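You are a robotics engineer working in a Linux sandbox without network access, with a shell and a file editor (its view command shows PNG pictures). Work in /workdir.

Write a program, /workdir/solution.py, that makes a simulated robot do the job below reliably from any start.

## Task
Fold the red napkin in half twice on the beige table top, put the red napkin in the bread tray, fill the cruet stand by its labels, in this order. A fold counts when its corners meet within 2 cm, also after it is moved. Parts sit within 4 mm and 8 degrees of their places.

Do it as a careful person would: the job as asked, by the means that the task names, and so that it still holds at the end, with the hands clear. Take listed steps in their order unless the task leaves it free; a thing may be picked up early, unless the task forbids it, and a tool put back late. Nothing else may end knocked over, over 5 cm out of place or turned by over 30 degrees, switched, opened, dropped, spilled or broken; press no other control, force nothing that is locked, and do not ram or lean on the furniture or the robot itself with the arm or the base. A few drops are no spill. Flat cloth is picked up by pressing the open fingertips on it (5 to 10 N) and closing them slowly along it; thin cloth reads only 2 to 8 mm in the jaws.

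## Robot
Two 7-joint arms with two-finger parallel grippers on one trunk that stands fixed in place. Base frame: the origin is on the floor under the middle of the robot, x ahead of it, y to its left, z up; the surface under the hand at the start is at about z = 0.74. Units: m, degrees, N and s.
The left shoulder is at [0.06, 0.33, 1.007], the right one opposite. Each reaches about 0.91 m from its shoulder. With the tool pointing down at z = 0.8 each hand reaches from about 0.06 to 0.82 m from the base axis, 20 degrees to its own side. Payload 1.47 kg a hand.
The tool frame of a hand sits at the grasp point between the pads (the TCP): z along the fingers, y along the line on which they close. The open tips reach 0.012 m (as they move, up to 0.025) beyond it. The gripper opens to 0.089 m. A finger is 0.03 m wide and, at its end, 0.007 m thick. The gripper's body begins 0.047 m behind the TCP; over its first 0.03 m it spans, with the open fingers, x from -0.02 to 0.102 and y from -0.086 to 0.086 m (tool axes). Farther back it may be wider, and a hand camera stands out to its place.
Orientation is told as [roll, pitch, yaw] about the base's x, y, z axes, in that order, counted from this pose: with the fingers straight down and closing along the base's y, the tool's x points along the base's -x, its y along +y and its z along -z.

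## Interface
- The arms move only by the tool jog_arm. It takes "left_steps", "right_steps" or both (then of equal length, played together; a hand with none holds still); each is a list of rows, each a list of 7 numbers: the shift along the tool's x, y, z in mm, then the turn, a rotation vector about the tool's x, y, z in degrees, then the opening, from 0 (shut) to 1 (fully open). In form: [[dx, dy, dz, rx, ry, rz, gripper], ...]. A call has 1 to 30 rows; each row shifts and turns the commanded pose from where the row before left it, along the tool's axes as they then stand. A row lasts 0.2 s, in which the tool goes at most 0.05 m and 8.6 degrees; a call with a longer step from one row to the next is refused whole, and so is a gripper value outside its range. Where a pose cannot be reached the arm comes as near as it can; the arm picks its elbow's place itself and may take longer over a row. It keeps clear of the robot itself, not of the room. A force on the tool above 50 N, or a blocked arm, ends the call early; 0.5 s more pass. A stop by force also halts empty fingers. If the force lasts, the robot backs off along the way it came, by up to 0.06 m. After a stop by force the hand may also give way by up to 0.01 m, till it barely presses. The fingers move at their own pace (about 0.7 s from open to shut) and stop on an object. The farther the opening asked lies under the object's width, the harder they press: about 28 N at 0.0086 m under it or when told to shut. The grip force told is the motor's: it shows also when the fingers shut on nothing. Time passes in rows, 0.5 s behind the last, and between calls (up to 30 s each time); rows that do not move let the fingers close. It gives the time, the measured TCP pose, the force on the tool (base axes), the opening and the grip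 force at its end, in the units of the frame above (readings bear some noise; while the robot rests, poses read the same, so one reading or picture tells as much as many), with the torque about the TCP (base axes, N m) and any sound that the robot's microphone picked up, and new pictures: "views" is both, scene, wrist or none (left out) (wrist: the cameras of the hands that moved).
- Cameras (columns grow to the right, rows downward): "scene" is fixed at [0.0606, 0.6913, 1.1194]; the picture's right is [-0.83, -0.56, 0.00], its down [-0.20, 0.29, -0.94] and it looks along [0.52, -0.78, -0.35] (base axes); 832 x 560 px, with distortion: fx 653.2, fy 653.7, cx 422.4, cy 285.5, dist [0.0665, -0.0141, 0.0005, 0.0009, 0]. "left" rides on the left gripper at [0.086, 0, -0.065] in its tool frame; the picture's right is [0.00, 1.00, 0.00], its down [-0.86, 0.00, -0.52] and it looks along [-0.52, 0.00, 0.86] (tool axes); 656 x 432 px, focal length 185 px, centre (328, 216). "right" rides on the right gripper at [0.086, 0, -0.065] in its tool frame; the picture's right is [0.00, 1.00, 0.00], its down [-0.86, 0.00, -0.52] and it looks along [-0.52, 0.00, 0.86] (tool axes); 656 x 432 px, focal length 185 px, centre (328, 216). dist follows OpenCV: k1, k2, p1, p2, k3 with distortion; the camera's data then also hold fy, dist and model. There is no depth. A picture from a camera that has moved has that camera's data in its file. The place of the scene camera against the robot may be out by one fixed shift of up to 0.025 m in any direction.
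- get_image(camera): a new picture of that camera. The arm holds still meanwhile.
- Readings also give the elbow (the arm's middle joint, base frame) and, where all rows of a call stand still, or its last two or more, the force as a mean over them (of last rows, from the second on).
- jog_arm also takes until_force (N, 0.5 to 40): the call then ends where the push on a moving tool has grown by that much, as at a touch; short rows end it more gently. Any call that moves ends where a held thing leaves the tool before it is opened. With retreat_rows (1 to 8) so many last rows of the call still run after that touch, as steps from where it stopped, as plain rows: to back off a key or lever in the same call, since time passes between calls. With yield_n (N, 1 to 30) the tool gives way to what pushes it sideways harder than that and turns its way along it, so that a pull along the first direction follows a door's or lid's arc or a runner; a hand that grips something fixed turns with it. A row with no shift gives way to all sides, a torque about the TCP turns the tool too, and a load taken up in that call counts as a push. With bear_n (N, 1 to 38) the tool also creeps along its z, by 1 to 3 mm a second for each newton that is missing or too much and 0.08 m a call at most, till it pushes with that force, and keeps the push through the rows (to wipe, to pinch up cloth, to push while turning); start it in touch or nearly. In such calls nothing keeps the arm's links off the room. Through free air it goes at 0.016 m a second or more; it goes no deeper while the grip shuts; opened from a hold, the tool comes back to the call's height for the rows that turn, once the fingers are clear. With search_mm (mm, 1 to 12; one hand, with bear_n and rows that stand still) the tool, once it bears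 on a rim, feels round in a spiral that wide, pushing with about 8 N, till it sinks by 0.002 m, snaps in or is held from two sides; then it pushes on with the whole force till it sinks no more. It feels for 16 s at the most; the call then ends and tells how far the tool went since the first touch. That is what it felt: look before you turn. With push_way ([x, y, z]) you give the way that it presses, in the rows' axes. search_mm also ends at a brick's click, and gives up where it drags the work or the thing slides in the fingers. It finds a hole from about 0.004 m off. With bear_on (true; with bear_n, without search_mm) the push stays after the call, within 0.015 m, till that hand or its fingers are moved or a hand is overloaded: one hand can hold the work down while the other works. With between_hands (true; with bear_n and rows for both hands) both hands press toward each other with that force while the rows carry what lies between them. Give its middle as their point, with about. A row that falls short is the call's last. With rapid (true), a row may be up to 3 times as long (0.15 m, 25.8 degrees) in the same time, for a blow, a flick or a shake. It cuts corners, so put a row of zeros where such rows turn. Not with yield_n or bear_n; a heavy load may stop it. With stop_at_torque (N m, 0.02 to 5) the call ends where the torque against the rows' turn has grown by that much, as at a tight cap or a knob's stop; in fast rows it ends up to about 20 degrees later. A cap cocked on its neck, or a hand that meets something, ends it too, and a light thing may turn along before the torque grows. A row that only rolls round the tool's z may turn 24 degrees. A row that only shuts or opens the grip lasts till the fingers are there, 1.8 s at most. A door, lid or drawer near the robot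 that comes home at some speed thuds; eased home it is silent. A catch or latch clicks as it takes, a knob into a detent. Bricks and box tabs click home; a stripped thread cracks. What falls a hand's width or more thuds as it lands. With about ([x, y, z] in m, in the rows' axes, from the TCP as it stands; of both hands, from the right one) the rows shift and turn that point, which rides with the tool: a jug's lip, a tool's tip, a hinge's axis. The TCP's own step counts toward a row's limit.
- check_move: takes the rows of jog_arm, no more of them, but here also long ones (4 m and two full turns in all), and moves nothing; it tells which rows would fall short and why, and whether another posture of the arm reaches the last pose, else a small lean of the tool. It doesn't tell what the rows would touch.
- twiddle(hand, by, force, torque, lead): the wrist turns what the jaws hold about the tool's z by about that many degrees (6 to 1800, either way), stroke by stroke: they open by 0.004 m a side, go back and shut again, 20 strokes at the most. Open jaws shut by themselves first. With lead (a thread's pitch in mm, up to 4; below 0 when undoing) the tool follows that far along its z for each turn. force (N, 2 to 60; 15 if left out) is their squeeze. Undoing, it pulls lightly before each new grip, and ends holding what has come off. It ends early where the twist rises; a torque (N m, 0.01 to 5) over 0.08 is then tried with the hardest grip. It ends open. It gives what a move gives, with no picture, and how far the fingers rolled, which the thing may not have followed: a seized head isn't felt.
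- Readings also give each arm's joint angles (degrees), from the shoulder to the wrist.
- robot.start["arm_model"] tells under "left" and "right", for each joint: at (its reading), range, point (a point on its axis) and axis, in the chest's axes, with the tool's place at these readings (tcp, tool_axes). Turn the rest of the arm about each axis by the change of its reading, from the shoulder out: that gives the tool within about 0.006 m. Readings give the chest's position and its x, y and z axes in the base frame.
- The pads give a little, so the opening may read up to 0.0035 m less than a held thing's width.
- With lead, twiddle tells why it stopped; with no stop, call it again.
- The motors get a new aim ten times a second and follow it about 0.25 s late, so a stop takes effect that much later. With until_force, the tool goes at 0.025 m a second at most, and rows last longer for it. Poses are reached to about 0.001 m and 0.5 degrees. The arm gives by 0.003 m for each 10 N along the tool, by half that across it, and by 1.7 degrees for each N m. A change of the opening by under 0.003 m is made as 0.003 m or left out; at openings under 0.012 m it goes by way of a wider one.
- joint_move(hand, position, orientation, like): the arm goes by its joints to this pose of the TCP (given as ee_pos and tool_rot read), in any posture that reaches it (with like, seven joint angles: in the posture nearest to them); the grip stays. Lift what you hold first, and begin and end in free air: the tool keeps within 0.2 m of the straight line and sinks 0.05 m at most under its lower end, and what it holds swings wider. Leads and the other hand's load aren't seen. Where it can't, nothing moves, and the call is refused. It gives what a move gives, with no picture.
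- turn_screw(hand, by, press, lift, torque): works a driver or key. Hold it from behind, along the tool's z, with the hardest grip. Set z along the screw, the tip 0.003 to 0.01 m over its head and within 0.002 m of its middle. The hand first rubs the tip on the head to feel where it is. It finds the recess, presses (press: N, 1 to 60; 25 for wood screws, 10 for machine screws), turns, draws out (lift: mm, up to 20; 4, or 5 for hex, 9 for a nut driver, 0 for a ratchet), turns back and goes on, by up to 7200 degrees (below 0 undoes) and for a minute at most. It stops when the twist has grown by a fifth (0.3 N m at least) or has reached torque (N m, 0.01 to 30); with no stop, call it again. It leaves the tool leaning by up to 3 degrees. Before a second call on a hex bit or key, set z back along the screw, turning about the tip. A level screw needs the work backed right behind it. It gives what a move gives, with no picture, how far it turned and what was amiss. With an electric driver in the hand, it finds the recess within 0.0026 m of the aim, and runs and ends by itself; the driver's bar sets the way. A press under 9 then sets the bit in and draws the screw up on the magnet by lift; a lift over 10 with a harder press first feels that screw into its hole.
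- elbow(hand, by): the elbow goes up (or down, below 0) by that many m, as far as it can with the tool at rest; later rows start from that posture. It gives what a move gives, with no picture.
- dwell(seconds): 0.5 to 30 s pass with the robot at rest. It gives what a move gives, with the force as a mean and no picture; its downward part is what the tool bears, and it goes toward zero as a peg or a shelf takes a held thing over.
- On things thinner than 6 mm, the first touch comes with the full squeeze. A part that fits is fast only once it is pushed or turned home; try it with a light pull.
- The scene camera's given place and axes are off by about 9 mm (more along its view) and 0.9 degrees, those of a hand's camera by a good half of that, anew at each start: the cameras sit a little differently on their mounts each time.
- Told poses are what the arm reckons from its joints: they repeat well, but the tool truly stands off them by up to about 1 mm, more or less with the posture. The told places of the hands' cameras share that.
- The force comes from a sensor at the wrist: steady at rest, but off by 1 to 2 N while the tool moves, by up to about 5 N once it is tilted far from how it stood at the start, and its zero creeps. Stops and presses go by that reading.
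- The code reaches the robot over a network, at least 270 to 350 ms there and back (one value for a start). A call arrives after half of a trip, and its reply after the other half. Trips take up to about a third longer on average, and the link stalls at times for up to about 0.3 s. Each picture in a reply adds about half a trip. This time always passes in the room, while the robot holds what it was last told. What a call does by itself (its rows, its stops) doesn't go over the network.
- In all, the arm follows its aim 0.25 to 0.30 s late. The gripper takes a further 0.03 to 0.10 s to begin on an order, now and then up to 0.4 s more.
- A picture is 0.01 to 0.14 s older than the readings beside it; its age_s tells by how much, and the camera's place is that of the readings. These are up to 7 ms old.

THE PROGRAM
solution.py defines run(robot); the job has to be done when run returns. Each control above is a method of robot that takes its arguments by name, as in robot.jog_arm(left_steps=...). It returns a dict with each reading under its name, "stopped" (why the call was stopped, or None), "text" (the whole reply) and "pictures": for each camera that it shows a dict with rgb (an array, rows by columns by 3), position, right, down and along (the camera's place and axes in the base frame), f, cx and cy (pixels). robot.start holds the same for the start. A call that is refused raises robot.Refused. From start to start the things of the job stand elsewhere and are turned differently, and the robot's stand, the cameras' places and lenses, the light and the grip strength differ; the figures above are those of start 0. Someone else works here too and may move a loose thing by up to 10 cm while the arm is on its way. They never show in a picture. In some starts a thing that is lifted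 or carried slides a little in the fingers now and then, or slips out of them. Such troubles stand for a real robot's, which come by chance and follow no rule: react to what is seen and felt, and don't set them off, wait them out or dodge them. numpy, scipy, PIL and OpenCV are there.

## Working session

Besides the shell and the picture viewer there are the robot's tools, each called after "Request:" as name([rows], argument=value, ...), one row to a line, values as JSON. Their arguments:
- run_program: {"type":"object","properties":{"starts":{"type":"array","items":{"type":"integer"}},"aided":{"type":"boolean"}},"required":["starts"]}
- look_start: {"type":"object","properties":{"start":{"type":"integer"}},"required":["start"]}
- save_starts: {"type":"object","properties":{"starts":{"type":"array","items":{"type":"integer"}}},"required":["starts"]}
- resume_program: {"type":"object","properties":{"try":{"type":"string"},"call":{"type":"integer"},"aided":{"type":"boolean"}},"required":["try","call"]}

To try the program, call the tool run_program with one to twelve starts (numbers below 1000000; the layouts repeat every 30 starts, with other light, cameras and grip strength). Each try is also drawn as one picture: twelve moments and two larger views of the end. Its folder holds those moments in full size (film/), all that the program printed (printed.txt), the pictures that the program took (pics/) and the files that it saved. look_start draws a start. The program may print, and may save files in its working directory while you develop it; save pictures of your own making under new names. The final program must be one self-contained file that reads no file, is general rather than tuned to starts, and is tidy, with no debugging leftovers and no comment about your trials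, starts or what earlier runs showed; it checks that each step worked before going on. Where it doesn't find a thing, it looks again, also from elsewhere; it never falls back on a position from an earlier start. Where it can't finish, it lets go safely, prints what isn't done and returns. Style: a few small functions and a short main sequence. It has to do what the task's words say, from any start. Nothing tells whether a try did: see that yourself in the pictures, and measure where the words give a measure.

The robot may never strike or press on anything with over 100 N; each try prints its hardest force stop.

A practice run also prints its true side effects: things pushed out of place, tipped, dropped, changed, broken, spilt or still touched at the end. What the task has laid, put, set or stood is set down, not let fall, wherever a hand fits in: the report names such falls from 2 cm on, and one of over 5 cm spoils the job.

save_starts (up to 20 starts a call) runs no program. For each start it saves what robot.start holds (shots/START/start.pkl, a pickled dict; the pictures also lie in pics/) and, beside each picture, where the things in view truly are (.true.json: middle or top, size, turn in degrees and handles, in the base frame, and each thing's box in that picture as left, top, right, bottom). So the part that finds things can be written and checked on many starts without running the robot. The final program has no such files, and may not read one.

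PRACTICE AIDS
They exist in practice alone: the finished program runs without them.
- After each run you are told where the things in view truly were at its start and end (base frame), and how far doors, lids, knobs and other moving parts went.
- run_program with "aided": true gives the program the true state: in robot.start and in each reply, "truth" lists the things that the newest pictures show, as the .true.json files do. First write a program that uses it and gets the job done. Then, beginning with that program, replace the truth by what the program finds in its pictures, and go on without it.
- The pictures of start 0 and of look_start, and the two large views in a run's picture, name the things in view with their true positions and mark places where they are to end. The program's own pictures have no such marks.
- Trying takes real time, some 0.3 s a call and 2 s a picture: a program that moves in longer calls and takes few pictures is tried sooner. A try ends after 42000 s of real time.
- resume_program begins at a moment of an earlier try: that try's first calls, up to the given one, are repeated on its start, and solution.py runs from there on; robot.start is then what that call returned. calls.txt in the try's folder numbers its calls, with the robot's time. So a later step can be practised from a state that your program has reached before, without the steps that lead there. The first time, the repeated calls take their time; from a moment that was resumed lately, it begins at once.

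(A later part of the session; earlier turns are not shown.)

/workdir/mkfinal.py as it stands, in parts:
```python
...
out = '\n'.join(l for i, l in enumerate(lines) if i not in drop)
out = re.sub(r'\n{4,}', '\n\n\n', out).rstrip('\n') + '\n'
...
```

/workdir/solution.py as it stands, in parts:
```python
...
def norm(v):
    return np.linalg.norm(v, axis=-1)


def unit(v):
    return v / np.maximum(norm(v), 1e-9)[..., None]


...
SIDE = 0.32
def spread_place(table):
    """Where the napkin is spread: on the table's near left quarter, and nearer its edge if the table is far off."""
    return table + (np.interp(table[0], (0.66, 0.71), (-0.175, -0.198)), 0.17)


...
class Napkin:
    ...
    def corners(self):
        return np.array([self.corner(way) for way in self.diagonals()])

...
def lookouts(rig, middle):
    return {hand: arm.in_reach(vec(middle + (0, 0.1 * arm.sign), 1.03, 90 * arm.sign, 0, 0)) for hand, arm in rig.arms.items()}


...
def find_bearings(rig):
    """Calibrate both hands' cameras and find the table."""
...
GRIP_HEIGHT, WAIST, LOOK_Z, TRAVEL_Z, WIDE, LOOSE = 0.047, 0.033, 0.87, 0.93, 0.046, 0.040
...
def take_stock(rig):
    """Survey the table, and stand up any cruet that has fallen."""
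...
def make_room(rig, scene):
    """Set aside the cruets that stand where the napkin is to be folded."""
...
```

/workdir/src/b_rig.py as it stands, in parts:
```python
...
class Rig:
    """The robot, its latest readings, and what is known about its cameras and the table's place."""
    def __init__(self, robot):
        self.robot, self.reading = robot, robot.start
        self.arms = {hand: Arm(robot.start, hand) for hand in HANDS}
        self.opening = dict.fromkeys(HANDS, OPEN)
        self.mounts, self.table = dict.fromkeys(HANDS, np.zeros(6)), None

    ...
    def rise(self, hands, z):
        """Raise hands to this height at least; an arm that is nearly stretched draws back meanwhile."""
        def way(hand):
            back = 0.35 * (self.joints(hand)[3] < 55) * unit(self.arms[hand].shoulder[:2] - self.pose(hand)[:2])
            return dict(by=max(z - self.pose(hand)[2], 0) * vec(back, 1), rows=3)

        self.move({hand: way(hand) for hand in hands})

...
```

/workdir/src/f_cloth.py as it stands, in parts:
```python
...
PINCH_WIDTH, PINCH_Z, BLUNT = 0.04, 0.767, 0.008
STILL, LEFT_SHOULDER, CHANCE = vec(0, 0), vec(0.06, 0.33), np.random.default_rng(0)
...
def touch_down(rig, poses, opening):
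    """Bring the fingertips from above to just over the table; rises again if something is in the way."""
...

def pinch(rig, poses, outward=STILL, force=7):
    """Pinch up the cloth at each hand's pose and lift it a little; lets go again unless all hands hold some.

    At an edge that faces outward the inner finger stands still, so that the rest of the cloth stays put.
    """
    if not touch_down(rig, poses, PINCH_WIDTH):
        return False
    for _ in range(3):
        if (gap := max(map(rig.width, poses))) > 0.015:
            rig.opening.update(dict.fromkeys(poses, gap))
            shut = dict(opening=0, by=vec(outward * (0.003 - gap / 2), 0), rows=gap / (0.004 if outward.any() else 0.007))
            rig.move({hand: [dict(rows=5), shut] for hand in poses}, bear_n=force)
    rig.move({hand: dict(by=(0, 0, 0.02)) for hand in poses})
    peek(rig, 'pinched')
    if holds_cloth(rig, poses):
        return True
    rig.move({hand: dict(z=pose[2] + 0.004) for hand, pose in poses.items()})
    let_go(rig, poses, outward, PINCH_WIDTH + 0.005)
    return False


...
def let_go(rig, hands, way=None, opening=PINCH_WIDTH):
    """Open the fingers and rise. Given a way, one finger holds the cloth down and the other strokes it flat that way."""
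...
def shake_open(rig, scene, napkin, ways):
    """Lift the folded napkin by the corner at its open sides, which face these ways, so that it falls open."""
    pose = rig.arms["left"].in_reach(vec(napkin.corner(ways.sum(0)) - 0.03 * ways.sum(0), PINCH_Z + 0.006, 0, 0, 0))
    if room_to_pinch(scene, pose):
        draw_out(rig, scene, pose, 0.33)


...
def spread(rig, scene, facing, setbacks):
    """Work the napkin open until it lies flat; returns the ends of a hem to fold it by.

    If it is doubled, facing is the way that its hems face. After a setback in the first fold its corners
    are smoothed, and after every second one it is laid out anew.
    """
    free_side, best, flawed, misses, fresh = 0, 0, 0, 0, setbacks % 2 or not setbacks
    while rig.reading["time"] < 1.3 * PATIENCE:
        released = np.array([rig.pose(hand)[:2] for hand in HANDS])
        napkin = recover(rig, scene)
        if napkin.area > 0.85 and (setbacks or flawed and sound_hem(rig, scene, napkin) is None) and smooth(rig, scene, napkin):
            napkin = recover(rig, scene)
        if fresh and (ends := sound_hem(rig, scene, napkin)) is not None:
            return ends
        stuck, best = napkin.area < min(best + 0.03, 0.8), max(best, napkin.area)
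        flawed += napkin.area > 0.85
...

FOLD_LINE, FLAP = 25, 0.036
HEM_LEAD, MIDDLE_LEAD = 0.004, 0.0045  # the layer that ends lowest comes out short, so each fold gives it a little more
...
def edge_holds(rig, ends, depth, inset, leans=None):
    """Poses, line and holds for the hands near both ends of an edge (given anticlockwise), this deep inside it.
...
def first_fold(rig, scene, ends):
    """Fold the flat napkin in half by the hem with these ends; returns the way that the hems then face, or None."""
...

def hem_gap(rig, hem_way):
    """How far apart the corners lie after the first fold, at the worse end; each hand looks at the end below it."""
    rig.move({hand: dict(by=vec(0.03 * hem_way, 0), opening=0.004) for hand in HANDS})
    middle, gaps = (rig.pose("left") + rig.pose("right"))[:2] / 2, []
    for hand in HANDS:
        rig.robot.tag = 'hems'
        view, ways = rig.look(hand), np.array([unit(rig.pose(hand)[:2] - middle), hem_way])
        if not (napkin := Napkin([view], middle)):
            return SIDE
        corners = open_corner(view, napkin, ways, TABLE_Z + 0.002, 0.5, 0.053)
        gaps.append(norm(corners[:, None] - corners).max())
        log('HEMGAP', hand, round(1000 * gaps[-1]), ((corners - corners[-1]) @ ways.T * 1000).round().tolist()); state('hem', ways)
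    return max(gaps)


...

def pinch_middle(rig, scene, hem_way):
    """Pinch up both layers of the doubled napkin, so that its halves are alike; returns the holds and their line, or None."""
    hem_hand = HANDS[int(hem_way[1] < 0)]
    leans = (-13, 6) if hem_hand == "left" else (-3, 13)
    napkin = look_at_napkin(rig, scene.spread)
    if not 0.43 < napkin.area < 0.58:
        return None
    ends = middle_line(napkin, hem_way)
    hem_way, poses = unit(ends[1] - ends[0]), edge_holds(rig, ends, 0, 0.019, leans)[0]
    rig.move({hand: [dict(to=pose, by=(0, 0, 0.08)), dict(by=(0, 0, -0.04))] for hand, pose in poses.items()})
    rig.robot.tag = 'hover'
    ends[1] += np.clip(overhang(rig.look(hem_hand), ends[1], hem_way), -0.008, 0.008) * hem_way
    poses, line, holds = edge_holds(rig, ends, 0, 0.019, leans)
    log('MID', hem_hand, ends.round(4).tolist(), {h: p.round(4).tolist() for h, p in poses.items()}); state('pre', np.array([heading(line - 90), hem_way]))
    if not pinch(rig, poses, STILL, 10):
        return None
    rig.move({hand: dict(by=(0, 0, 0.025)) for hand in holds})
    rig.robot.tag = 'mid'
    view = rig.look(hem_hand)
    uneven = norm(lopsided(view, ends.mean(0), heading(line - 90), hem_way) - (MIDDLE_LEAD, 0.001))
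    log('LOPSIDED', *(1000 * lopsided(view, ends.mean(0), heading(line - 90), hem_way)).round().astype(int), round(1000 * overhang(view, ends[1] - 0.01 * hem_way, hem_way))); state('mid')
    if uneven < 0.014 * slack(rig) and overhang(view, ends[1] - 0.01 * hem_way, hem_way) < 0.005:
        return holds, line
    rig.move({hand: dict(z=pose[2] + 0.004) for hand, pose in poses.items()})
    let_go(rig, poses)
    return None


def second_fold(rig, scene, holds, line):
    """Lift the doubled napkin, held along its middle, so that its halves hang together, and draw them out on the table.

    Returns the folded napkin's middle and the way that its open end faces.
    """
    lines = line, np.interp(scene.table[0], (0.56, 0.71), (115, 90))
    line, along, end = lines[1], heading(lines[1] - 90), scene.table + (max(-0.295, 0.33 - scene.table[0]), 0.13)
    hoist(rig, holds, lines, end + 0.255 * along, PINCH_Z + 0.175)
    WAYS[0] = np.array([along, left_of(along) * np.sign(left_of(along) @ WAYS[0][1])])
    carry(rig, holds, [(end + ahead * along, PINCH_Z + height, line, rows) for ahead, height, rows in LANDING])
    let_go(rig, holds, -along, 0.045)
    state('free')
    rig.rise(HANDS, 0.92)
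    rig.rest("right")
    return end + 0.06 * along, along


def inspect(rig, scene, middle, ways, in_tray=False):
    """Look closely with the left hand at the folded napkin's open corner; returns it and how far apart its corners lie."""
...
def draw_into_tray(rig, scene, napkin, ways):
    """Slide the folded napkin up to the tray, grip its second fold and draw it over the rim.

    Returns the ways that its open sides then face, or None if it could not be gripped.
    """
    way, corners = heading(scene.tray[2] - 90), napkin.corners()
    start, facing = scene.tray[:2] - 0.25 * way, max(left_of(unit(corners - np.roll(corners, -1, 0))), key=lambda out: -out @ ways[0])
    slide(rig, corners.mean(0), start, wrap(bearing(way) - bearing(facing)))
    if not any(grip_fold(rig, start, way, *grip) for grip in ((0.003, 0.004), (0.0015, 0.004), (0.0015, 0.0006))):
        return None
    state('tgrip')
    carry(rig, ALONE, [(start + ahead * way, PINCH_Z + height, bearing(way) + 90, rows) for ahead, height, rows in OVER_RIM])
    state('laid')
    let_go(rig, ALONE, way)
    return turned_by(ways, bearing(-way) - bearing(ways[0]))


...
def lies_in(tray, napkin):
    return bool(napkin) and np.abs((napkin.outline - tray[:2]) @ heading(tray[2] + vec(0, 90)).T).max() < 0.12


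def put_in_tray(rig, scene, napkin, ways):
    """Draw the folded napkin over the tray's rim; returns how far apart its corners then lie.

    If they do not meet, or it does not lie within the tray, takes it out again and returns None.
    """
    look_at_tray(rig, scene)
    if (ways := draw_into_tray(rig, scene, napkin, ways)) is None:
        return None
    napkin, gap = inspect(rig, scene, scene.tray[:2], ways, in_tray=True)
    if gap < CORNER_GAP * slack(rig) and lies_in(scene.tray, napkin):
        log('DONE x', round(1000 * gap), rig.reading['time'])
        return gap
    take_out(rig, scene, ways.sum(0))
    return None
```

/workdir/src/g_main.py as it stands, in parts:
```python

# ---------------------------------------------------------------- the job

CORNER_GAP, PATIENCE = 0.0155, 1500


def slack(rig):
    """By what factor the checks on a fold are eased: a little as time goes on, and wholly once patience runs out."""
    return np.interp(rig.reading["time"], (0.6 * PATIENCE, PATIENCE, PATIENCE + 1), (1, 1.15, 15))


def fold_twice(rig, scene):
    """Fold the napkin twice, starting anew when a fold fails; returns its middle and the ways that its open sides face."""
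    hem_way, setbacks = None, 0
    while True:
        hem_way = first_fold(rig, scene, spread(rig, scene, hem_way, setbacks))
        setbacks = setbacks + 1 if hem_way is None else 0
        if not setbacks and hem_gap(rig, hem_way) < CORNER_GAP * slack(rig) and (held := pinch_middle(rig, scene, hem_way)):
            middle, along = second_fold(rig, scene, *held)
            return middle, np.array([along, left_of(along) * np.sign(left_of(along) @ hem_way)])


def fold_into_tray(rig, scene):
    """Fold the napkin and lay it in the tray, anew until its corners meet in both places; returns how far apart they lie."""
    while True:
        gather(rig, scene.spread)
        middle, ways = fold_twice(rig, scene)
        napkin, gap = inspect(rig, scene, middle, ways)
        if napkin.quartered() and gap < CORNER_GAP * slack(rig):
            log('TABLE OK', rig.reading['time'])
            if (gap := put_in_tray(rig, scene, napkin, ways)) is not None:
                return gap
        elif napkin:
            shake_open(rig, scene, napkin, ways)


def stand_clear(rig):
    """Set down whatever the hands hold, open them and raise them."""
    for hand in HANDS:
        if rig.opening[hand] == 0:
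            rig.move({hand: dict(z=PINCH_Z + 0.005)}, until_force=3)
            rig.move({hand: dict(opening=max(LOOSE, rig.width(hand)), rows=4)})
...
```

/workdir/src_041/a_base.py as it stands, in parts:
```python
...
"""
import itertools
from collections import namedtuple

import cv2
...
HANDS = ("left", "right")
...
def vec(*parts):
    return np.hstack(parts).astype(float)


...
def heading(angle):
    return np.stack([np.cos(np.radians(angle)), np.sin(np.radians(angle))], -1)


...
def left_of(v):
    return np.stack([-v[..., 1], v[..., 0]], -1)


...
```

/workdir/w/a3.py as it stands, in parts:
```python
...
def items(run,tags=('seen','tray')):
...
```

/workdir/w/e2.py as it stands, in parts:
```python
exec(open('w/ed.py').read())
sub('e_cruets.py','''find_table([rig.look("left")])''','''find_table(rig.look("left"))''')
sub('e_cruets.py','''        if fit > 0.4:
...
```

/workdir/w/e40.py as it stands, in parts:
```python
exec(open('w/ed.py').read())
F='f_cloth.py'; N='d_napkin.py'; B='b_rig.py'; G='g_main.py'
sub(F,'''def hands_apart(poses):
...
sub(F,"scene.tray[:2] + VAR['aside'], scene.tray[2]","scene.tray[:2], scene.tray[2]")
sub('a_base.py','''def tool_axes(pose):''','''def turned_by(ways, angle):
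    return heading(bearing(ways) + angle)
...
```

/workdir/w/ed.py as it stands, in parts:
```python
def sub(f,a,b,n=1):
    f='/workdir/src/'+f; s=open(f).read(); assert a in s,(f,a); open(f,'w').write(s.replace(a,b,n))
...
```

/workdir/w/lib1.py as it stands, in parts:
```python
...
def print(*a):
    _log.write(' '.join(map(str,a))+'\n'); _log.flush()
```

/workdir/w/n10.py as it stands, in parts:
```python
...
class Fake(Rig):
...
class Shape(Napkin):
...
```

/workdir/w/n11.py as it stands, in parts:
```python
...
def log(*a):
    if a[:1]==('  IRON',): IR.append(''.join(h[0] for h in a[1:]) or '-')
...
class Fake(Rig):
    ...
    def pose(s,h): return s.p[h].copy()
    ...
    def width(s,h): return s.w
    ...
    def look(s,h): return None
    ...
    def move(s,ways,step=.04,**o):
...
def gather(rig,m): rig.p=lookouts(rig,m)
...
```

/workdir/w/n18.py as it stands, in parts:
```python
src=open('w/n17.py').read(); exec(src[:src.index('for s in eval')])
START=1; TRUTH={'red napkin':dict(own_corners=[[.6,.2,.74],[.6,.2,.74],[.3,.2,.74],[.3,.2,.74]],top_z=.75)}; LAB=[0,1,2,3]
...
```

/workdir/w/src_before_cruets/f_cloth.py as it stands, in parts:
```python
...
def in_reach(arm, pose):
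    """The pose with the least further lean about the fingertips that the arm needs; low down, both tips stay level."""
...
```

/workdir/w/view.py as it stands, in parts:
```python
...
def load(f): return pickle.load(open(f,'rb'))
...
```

View /workdir/w/a.jpg

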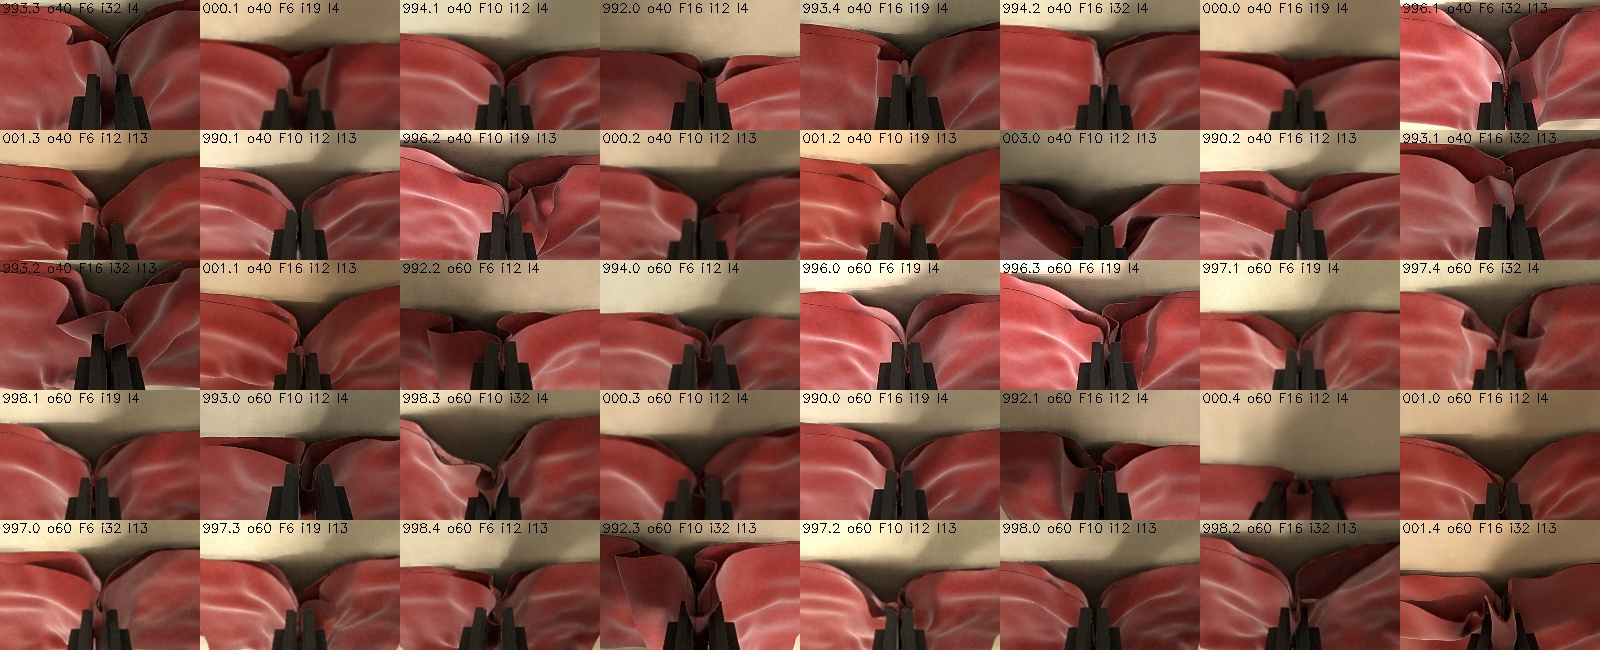

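```bash
cd /workdir && cat w/x5.py | cut -c1-220; grep -lE "^VAR [01] 0.0[45]" runs/*/log.txt | sed 's/_start.*//' | sort | uniq -c
```

```text
def spread_mm():
    c=np.array(TRUTH['red napkin']['own_corners']); return 1000*norm(c[:,None]-c).max()
def close_look(rig,corner,op,z,tag):
    rig.move({'left':dict(to=rig.arms['left'].in_reach(vec(corner-.086*op,z,bearing(op),0,0)),opening=OPEN)}); peek(rig,tag,'left')
def cycle(rig,sc):
    hem=first_fold(rig,sc,spread(rig,sc))
    if hem is None: return
    n=look(rig,sc,'F1')
    if not .43<n.area<.58: return
    for k in range(3):
        VAR['strict']=k<2
        op=second_fold(rig,sc,n,hem); n=look(rig,sc,'F2')
        if op is not None: break
    else: return
    side=np.sign(left_of(op)@hem); diag=unit(op+side*left_of(op)); c=n.corner(diag)
    if n.area<.36:
        rig.rest('right'); close_look(rig,c-.015*diag,op,.82,'overA'); close_look(rig,c+.05*diag,op,.81,'overB'); rig.move({'left':dict(z=.95)})
    if spread_mm()>27: gather(rig,sc.spread); return
    if not put_in_tray(rig,sc,n,op): gather(rig,sc.spread); return
    op=heading(sc.tray[2]+90)
    close_look(rig,sc.tray[:2]+.065*(op+side*left_of(op)),op,.86,'trayA')
    rig.move({'left':dict(to=vec(sc.tray[:2]+(0,.03),.95,0,0,0))}); peek(rig,'tray','left','scene')
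    if time.time()-_t0>WALL-500: raise Failed('wall cap')
    draw_out(rig,sc,rig.arms['left'].in_reach(vec(sc.tray[:2]-.04*op,PINCH_Z+.014,sc.tray[2],0,0)))
ORDER=[662,669,683,687,673,680,665,682,661,664,666,668]
def run(robot):
    global WALL
    rig=devrig(robot); spy=rig.robot; k=ORDER.index(START); WALL=5000 if k<4 else 6000
    try:
        spy.tag='cal'; find_bearings(rig)
        sc=make_room(rig,survey(rig)); log('ROOM t',rig.reading['time']); gather(rig,sc.spread)
        for j in range(9):
            VAR.update(iron=(k+j)%2,opening=(.04,.05)[(k+j)//2%2]); log('VAR',VAR['iron'],VAR['opening'])
            cycle(rig,sc)
    except Exception: log(traceback.format_exc())
    if k<4 or time.time()-_t0<5000:
        try:
            rig.move({h:dict(opening=OPEN,z=1.0) for h in HANDS}); fill_stand(rig); log('FILLED t',rig.reading['time'])
        except Exception: log(traceback.format_exc())
     11 runs/031
```

```bash
cd /workdir && grep -n "VAR\[" src_031/f_cloth.py | cut -c1-200; sed -n '/^def second_fold/,/^def /p' src_031/f_cloth.py | cut -c1-200 | head -40; for d in runs/031_*; do echo -n "${d#*start}: "; grep -E "^VAR|^ROUND F2|NAP F2|LOPS|^ROUND.*F2" -A1 $d/log.txt | grep -E "^VAR|NAP" | sed -E 's/.*mm \[ *(.*)\]/\1/' | awk '/^VAR/{printf " | %s:",$3; next} {printf " %s",$NF}'; echo; done
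```

```text
339:    if VAR['iron']:
361:    ends, hem_hand, opening = middle_line(napkin, hem_way), HANDS[int(hem_way[1] < 0)], VAR['opening']
370:    if not pinch(rig, poses, STILL, 10, opening, hem_hand if VAR['strict'] else None):
def second_fold(rig, scene, napkin, hem_way):
    """Pinch up both layers along their middle, so that the halves hang together, and lay them down.

    Returns the way that the open end then faces, or None if the layers could not be caught.
    """
    ends, hem_hand, opening = middle_line(napkin, hem_way), HANDS[int(hem_way[1] < 0)], VAR['opening']
    hem_way, leans = unit(ends[1] - ends[0]), (-13, 8) if hem_hand == "left" else (-3, 13)
    poses, line, holds = edge_holds(rig, ends, 0, bearing(hem_way) % 180, 0.019, leans)
    rig.move({hand: dict(to=pose, by=(0, 0, 0.08)) for hand, pose in poses.items()})
    rig.robot.tag = 'hover'
    more = overhang(rig.look(hem_hand), ends[1], hem_way)
    ends[1] += np.clip(more, -0.008, 0.008) * hem_way
    poses, line, holds = edge_holds(rig, ends, 0, line, 0.019, leans)
    log('MID', hem_hand, ends.round(4).tolist(), round(more, 4), {h: p.round(3).tolist() for h, p in poses.items()})
    if not pinch(rig, poses, STILL, 10, opening, hem_hand if VAR['strict'] else None):
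        return None
    rig.move({hand: dict(by=(0, 0, 0.025)) for hand in holds}); peek(rig, 'mid', *holds, 'scene')
    along, touch = heading(line - 90), PINCH_Z + SIDE / 2 - opening / 2
    end = scene.table + FOLD_AT - 0.075 * along
    hoist(rig, holds, (line, line), end + 0.21 * along, touch + 0.03)
    carry(rig, holds, [(end + ahead * along, z, line, rows) for ahead, z, rows in
                       ((0.19, touch, 2), (0.14, touch - 0.015, 2), (0.085, touch - 0.055, 3), (0.015, PINCH_Z + 0.02, 5),
                        (0, PINCH_Z + 0.006, 2))])
    peek(rig, 'lay', *holds)
    let_go(rig, holds, opening=0.03)
    return along


def slide(rig, start, end, turn):
661:  | 0.04: 47 | 0.04:
662: 
664:  | 0.04: 53 | 0.05:
665:  | 0.05:
666:  | 0.05: 108 | 0.05:
668:  | 0.05: 26 | 0.04:
669:  | 0.04: 25 | 0.05:
673:  | 0.04: 36 | 0.04:
680:  | 0.04: 29 | 0.05:
682:  | 0.05: 74 | 0.04:
683:  | 0.05: 75 | 0.05:
687:  | 0.05: 29 | 0.04:
```

```bash
cd /workdir && cp -r src src_044 && python3 - <<'EOF'
exec(open('w/ed.py').read())
sub('a_base.py','import itertools\n','import itertools\nimport time\n')
sub('b_rig.py','self.robot, self.reading = robot, robot.start','self.robot, self.reading, self.began = robot, robot.start, time.monotonic()')
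F='f_cloth.py'
sub(F,'def pinch(rig, poses, outward=STILL, force=7):','def pinch(rig, poses, outward=STILL, force=7, width=PINCH_WIDTH):')
sub(F,'''    if not touch_down(rig, poses, PINCH_WIDTH):
        return False
    for _ in range(3):''','''    if not touch_down(rig, poses, width):
        return False
    for _ in range(3):''')
sub(F,'let_go(rig, poses, outward, PINCH_WIDTH + 0.005)','let_go(rig, poses, outward, width + 0.005)')
sub(F,'while rig.reading["time"] < 1.3 * PATIENCE:','while impatience(rig) < 1.1:')
sub(F,'FOLD_LINE, FLAP = 25, 0.036','FOLD_LINE, FLAP, MIDDLE_PINCH = 25, 0.036, 0.048')
sub(F,'''def hem_gap(rig, hem_way):
    """How far apart the corners lie after the first fold, at the worse end; each hand looks at the end below it."""
    rig.move({hand: dict(by=vec(0.03 * hem_way, 0), opening=0.004) for hand in HANDS})''','''def hem_gap(rig, poses, hem_way):
    """How far apart the corners lie after the first fold, at the worse end; from these poses each hand looks at one end."""
    rig.move({hand: dict(to=pose, by=vec(0.03 * hem_way, 0), opening=0.004) for hand, pose in poses.items()})''')
sub(F,'''def pinch_middle(rig, scene, hem_way):
    """Pinch up both layers of the doubled napkin, so that its halves are alike; returns the holds and their line, or None."""''','''def pinch_middle(rig, scene, hem_way, side):
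    """Pinch up both layers of the doubled napkin, so that its halves are alike; returns the holds and their line.

    If the halves differ or the lower layer stays down, strokes the napkin flat again to this side and returns None.
    """''')
sub(F,'''    poses, line, holds = edge_holds(rig, ends, 0, 0.019, leans)
    log('MID\'''','''    poses, line, holds = edge_holds(rig, ends + np.outer((0, 0.006), hem_way), 0, 0.019, leans)
    log('MID\'''')
sub(F,'if not pinch(rig, poses, STILL, 10):','if not pinch(rig, poses, STILL, 10, MIDDLE_PINCH):')
sub(F,'''hem_way, hem_way) < 0.005:
        return holds, line
    rig.move({hand: dict(z=pose[2] + 0.004) for hand, pose in poses.items()})
    let_go(rig, poses)
    return None
''','''hem_way, hem_way) < -0.005:
        return holds, line
    rig.move({hand: dict(z=pose[2] + 0.004) for hand, pose in poses.items()})
    let_go(rig, poses, side * heading(line - 90), MIDDLE_PINCH + 0.015)
    return None


def take_middle(rig, scene, hem_way):
    """Check the first fold and take hold of its middle, anew while its corners meet; returns holds and line, or None."""
    over_corners = {hand: rig.pose(hand) for hand in HANDS}
    for side in (1, -1, 1):
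        if not corners_meet(rig, "Folded once", hem_gap(rig, over_corners, hem_way)):
            break
        if held := pinch_middle(rig, scene, hem_way, side):
            return held
        rig.move({hand: dict(to=pose) for hand, pose in lookouts(rig, scene.spread).items()})
    return None
''')
sub(F,'let_go(rig, holds, -along, 0.045)','let_go(rig, holds, -along, MIDDLE_PINCH)')
sub(F,'if gap < CORNER_GAP * slack(rig) and lies_in(scene.tray, napkin):','if corners_meet(rig, "In the tray", gap) and lies_in(scene.tray, napkin):')
open('src/g_main.py','w').write('''

# ---------------------------------------------------------------- the job

CORNER_GAP, PATIENCE = 0.0165, 8200


def impatience(rig):
    """The share of the time for folding, in seconds on the wall clock, that is used up."""
    return (time.monotonic() - rig.began) / PATIENCE


def slack(rig):
    """By what factor the checks on a fold are eased: a little as time goes on, and wholly once patience runs out."""
    return np.interp(impatience(rig), (0.4, 1, 1.001), (1, 1.12, 15))


def corners_meet(rig, stage, gap):
    print(f"{stage}: " + (f"the corners lie {100 * gap:.1f} cm apart." if gap < SIDE else "the napkin is out of shape."))
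    return gap < CORNER_GAP * slack(rig)


def fold_twice(rig, scene):
    """Fold the napkin twice, starting anew when a fold fails; returns its middle and the ways that its open sides face."""
    hem_way, setbacks = None, 0
    while True:
        hem_way = first_fold(rig, scene, spread(rig, scene, hem_way, setbacks))
        setbacks = setbacks + 1 if hem_way is None else 0
        if not setbacks and (held := take_middle(rig, scene, hem_way)):
            middle, along = second_fold(rig, scene, *held)
            return middle, np.array([along, left_of(along) * np.sign(left_of(along) @ hem_way)])


def fold_into_tray(rig):
    """Fold the napkin and lay it in the tray, anew until its corners meet in both places; returns their wider gap."""
    scene = make_room(rig, take_stock(rig))
    while True:
        gather(rig, scene.spread)
        middle, ways = fold_twice(rig, scene)
        napkin, gap = inspect(rig, scene, middle, ways)
        if corners_meet(rig, "Folded twice", gap):
            if (tray_gap := put_in_tray(rig, scene, napkin, ways)) is not None:
                rig.rise(["left"], 1.0)
                return max(gap, tray_gap)
        elif napkin:
            shake_open(rig, scene, napkin, ways)


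def stand_clear(rig):
    """Set down whatever the hands hold, open them and raise them."""
    for hand in HANDS:
        if rig.opening[hand] == 0:
            rig.move({hand: dict(z=PINCH_Z + 0.005)}, until_force=3)
            rig.move({hand: dict(opening=max(LOOSE, rig.width(hand)), rows=4)})
        rig.rise([hand], 1.0)


def persist(rig, step):
    """Carry out a step; if it fails and there is time, let go and begin it once more with a fresh look."""
    try:
        return step(rig)
    except (Failed, rig.robot.Refused) as reason:
        if impatience(rig) > 1:
            raise
        print(f"Beginning the step anew: {reason}.")
        stand_clear(rig)
        return step(rig)


def run(robot):
    rig, to_do = Rig(robot), ["fold the napkin and put it in the tray", "fill the cruet stand"]
    try:
        find_bearings(rig)
        gap = persist(rig, fold_into_tray)
        if gap > 0.02:
            print(f"Not done well: the napkin's corners seem to lie {100 * gap:.1f} cm apart.")
        to_do.pop(0)
        persist(rig, fill_stand)
    except (Failed, robot.Refused) as reason:
        print(f"Not done: {'; '.join(to_do)} ({reason}).")
    stand_clear(rig)
''')
EOF
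python3 mkfinal.py; python3 w/undef.py solution.py; awk 'length>132{print FILENAME":"FNR": "$0}' solution.py; cat w/n11.py | head -60 | cut -c1-200
```

```text
1826 lines; longest 158
unused ['run']
solution.py:889:         if norm(np.array([source, target])[:, :2] - arm.shoulder[:2]).max() < 0.73 + 0.004 * tilt and max(plan.merit for plan in plans) < 0.014 - 1e-4 * tilt:
solution.py:1274:     landing = [(start + 0.02 * way, touch - 0.012, line, 3), (end - 0.015 * way, low + 0.016, line, length / 0.026), (end, low, line, 2)]
solution.py:1278:         rig.move({"left": [dict(to=middle, z=1.1), dict(to=rig.arms["left"].in_reach(vec(middle, low + 0.01, rig.pose("left")[3], 0, 0)))]})
solution.py:1707:     start, facing = scene.tray[:2] - 0.25 * way, max(left_of(unit(corners - np.roll(corners, -1, 0))), key=lambda out: -out @ ways[0])
# dry run of the cloth steps with a kinematic stand-in
__name__='x'; exec(open('w/n6.py').read())
def log(*a):
    if a[:1]==('  IRON',): IR.append(''.join(h[0] for h in a[1:]) or '-')
IR=[]
peek=nap=say=log; START=0; TRUTH={}; _t0=time.time(); ROUNDS=1
class Fake(Rig):
    calls=0
    def __init__(s,st):
        s.arms={h:Arm(st,h) for h in HANDS}; s.opening=dict.fromkeys(HANDS,OPEN); s.p={}; s.scene=None; s.bad=[]; s.robot=s; s.w=.05; s.reading=__import__('collections').defaultdict(int)
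    def pose(s,h): return s.p[h].copy()
    def rest(s,h): s.p[h]=vec(.141,-.283,1.3,-60,0,0)
    def width(s,h): return s.w
    def travel(s,h,p): s.p[h]=p
    def joints(s,h): return np.zeros(7)
    def look(s,h): return None
    picture=look
    def move(s,ways,step=.04,**o):
        ways={h:w if isinstance(w,list) else [w] for h,w in ways.items()}
        for pts in itertools.zip_longest(*ways.values(),fillvalue={}):
            a=dict(s.p)
            if 'opening' in pts[0]: s.w=max(pts[0]['opening'],.004)
            for h,p in zip(ways,pts): s.p[h]=waypoint(vec(s.p[h],0),p)[:6]
            for f in (.5,1):
                P={h:a[h]+f*(s.p[h]-a[h]) for h in HANDS}
                for h in ways:
                    arm=s.arms[h]; q,ok=arm.inverse(P[h][None],0); c=arm.clearance(q,.04,furniture(s.scene.table))[0]
                    e=norm(arm.forward(q)[0][0]-P[h][:3]); c2=room_for(*hand_balls(P[h][:3],tool_axes(P[h]),min(s.w,.088)),s.scene.obstacles())
                    if (not ok[0] and (e>.004 or q[0,3]<22)) or c<0 or c2<0: s.bad.append((h[0],(P[h]-vec(s.scene.table,0,0,0,0)).round(2).tolist(),'q',q[0,[3,5,6]].round().tolist(),'e%.0f c%.0f %.0f'
                    if P[h][2]<.772 and f==1 and o.get('bear_n') and abs(tool_axes(P[h])[2,1])>.08: s.bad.append((h[0],'unlevel',P[h].round(2).tolist()))
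                (l,r),(rr,_)=(hand_balls(P[h][:3],tool_axes(P[h]),.04) for h in HANDS); g=(norm(l[:,None]-rr)-r[:,None]-r).min()
                if g<.02: s.bad.append(('gap',round(float(g),3),P['left'].round(2).tolist(),P['right'].round(2).tolist()))
Real=Napkin
class Shape(Napkin):
    def __init__(s,c,a,b,turn):
        k=c+np.array([(-a,-b),(a,-b),(a,b),(-a,b),(-a,-b)])/2@np.array([heading(turn),heading(turn+90)])
        s.outline=np.concatenate([np.linspace(p,q,int(norm(p-q)/.002),endpoint=False) for p,q in zip(k,k[1:])]); s.area=a*b/SIDE**2
if len(sys.argv)>2: pass
def gather(rig,m): rig.p=lookouts(rig,m)
def state(*a): pass
def Napkin(*a): return AFTER
def free_corners(rig,place,way):
    u=rig.p['left'][:2]-rig.p['right'][:2]; h=.161 if norm(u)>.2 else .08; u=unit(u)
    return np.array([place+.14*way+h*u,place+.14*way-h*u]),0
def overhang(*a): return 0
def lopsided(*a): return vec(.004,.002)
def open_corner(v,n,ways,z,*a): return n.outline.mean(0)+.078*ways.sum(0)-np.array([(0,0),(0,0),SHORT_BY.pop() if SHORT_BY else (0,0)])@ways
VAR=dict(taut=1); WAYS=[np.eye(2)]
def find_tray(v,m,r): return m,1
seen=set()
for s in eval(sys.argv[1]):
    th=L[s]; st=load(f'shots/{s}/start.pkl'); rig=Fake(st); rig.sc=sc=rig.scene=mk(th); rig.out=[]; T=sc.table; sc.spread=spread_place(T); SHORT_BY=[]
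    make_room(rig,sc)
    def home(): rig.p=lookouts(rig,spread_place(T))
    def rep(t):
        if rig.bad: print('  ',t,len(rig.bad),*rig.bad[0], '...',*(rig.bad[-1] if len(rig.bad)>1 else ()))
        rig.bad=[]
    def trim(): rig.bad=[b for b in rig.bad if b[1]!='unlevel' and (b[0]=='gap' or int(b[-1].split()[1][1:])<0 or int(b[-1].split()[0][1:])>4)]
    def lev(): rig.bad=[b for b in rig.bad if b[1]!='unlevel']
    AFTER=sq=Shape(spread_place(T),.322,.322,0)
```

```bash
cd /workdir && python3 - <<'EOF'
exec(open('w/ed.py').read())
F='f_cloth.py'
sub('e_cruets.py','''        if norm(np.array([source, target])[:, :2] - arm.shoulder[:2]).max() < 0.73 + 0.004 * tilt and max(plan.merit for plan in plans) < 0.014 - 1e-4 * tilt:''',
'''        in_reach = norm(np.array([source, target])[:, :2] - arm.shoulder[:2]).max() < 0.73 + 0.004 * tilt
        if in_reach and max(plan.merit for plan in plans) < 0.014 - 1e-4 * tilt:''')
sub(F,'''length / 0.026), (end, low, line, 2)]''','''length / 0.026),
               (end, low, line, 2)]''')
sub(F,'''        rig.move({"left": [dict(to=middle, z=1.1), dict(to=rig.arms["left"].in_reach(vec(middle, low + 0.01, rig.pose("left")[3], 0, 0)))]})''',
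'''        down = rig.arms["left"].in_reach(vec(middle, low + 0.01, rig.pose("left")[3], 0, 0))
        rig.move({"left": [dict(to=middle, z=1.1), dict(to=down)]})''')
sub(F,'''    way, corners = heading(scene.tray[2] - 90), napkin.corners()
    start, facing = scene.tray[:2] - 0.25 * way, max(left_of(unit(corners - np.roll(corners, -1, 0))), key=lambda out: -out @ ways[0])''',
'''    way, corners = heading(scene.tray[2] - 90), napkin.corners()
    start = scene.tray[:2] - 0.25 * way
    facing = max(left_of(unit(corners - np.roll(corners, -1, 0))), key=lambda out: -out @ ways[0])''')
EOF
python3 mkfinal.py; python3 w/undef.py solution.py
cat > w/n19.py <<'EOF'
src=open('w/n17.py').read(); exec(src[:src.index('for s in eval')])
K=[0]
def lopsided(*a): K[0]+=1; return vec(.004,.002) if K[0]>2 else vec(.03,0)
def overhang(*a): return -.006
def take_stock(rig): return rig.sc
Fake.began=time.monotonic()
for s in eval(sys.argv[1]):
    th=L[s]; st=load(f'shots/{s}/start.pkl'); rig=Fake(st); rig.sc=sc=rig.scene=mk(th); rig.out=[]; T=sc.table; sc.spread=spread_place(T); sc.fallen={}; SHORT_BY=[]
    AFTER=Shape(spread_place(T),.322,.322,0)
    print(s,persist(rig,fold_into_tray)); stand_clear(rig)
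    print({(b[0],str(b[1]),b[-1]) if b[1]!='unlevel' else 'u' for b in map(lambda b:tuple(map(str,b)),rig.bad)})
EOF
timeout 100 python3 -u w/n19.py "[11]" 2>&1 | tail -30 | cut -c1-300
```

```text
1830 lines; longest 131
unused ['run']
Folded once: the corners lie 0.0 cm apart.
Folded once: the corners lie 0.0 cm apart.
    GAP 20 [[20.0, -0.0], [20.0, -0.0], [0.0, 0.0]]
Folded twice: the corners lie 2.0 cm apart.
Folded once: the corners lie 0.0 cm apart.
    GAP 0 [[0.0, 0.0], [0.0, 0.0], [0.0, 0.0]]
Folded twice: the corners lie 0.0 cm apart.
    tray [  0.442  -0.247 -10.   ] [  0.442  -0.247 -10.   ]
    GAP 25 [[-0.0, 25.0], [-0.0, 25.0], [0.0, 0.0]]
In the tray: the corners lie 2.5 cm apart.
Folded once: the corners lie 0.0 cm apart.
    GAP 0 [[0.0, 0.0], [0.0, 0.0], [0.0, 0.0]]
Folded twice: the corners lie 0.0 cm apart.
    tray [  0.442  -0.247 -10.   ] [  0.442  -0.247 -10.   ]
    GAP 0 [[0.0, 0.0], [0.0, 0.0], [0.0, 0.0]]
In the tray: the corners lie 0.0 cm apart.
    DONE x 0 0
11 0.0
{('l', '[-0.17, -0.22, 0.8, -10.0, 0.0, 0.0]', 'e0 c112 -4'), ('l', '[-0.2, -0.14, 0.8, -10.0, 0.0, 0.0]', 'e0 c184 -2'), 'u', ('l', '[-0.17, -0.24, 0.79, -10.0, 0.0, 0.0]', 'e0 c93 -14'), ('l', '[-0.18, -0.25, 0.78, -10.0, 0.0, 0.0]', 'e2 c86 -25'), ('l', '[-0.2, -0.14, 0.78, -10.0, 0.0, 0.0]', 'e0
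```

```bash
cd /workdir && for d in $(grep -l "^DONE" runs/04[01]_*/log.txt | head -8); do echo $d $(awk '/^DONE/{f=1; print $NF} f&&/-done/{print $2":"$3} /^FINISH/{print "END",$3":"$5}' $d | tr '\n' ' ') "| cloth" $(grep -oE "t [0-9.]+ wall [0-9]+" $d | sed -n '2p;5p' | sed 's/t //;s/ wall /:/'| tr '\n' ' '); done | cut -c1-250
```

```text
runs/040_start900/log.txt 1818.5 t1863.4:wall5503 t1863.4:wall5503 pepper-done:[[0.397, t1928.8:wall5561 t1928.8:wall5561 herbs-done:[[0.397, t1958.7:wall5584 t1958.7:wall5584 oil-done:[[0.397, t1985.9:wall5606 t1985.9:wall5606 vinegar-done:[[0.397, 
runs/040_start901/log.txt 353.2 t403.8:wall895 t403.8:wall895 salt-done:[[0.351, t435.0:wall922 t435.0:wall922 pepper-done:[[0.351, t489.5:wall969 t489.5:wall969 pepper-done:[[0.351, t514.9:wall988 t514.9:wall988 herbs-done:[[0.351, t560.2:wall1025 t
runs/040_start902/log.txt 1661.2 t1710.1:wall4475 t1710.1:wall4475 salt-done:[[0.5, t1734.2:wall4493 t1734.2:wall4493 pepper-done:[[0.5, t1758.8:wall4512 t1758.8:wall4512 herbs-done:[[0.5, t1785.9:wall4533 t1785.9:wall4533 oil-done:[[0.5, t1825.1:wal
runs/040_start905/log.txt 1756.0 t1802.9:wall4622 t1802.9:wall4622 salt-done:[[0.431, t1837.5:wall4649 t1837.5:wall4649 salt-done:[[0.431, t1873.8:wall4677 t1873.8:wall4677 salt-done:[[0.431, t1939.0:wall4729 t1939.0:wall4729 pepper-done:[[0.431, t19
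runs/040_start907/log.txt 259.3 t298.3:wall755 t298.3:wall755 salt-done:[[0.364, t357.9:wall807 t357.9:wall807 salt-done:[[0.364, t387.2:wall829 t387.2:wall829 pepper-done:[[0.364, t412.0:wall849 t412.0:wall849 herbs-done:[[0.364, t441.4:wall872 t441
runs/040_start911/log.txt 1675.4 t1744.6:wall4635 t1744.6:wall4635 salt-done:[[0.387, t1772.9:wall4655 t1772.9:wall4655 pepper-done:[[0.387, t1800.1:wall4674 t1800.1:wall4674 oil-done:[[0.387, t1825.9:wall4692 t1825.9:wall4692 vinegar-done:[[0.387, E
runs/040_start913/log.txt 1711.9 t1763.4:wall4579 t1763.4:wall4579 salt-done:[[0.508, t1803.4:wall4608 t1803.4:wall4608 pepper-done:[[0.508, t1834.4:wall4629 t1834.4:wall4629 herbs-done:[[0.508, t1861.6:wall4648 t1861.6:wall4648 oil-done:[[0.508, t18
runs/040_start915/log.txt 281.8 t341.3:wall816 t341.3:wall816 salt-done:[[0.345, t365.8:wall836 t365.8:wall836 pepper-done:[[0.345, t391.2:wall857 t391.2:wall857 herbs-done:[[0.345, t425.3:wall887 t425.3:wall887 oil-done:[[0.345, t453.3:wall909 t453.
```

```bash
cd /workdir && python3 mkfinal.py P=8600 && python3 -c "import solution; print(solution.PATIENCE)" && cp solution.py final_b.py && df -h . | tail -1
```

```text
1830 lines; longest 131
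8600
/dev/vda        252G   27G   55G  34% /
```

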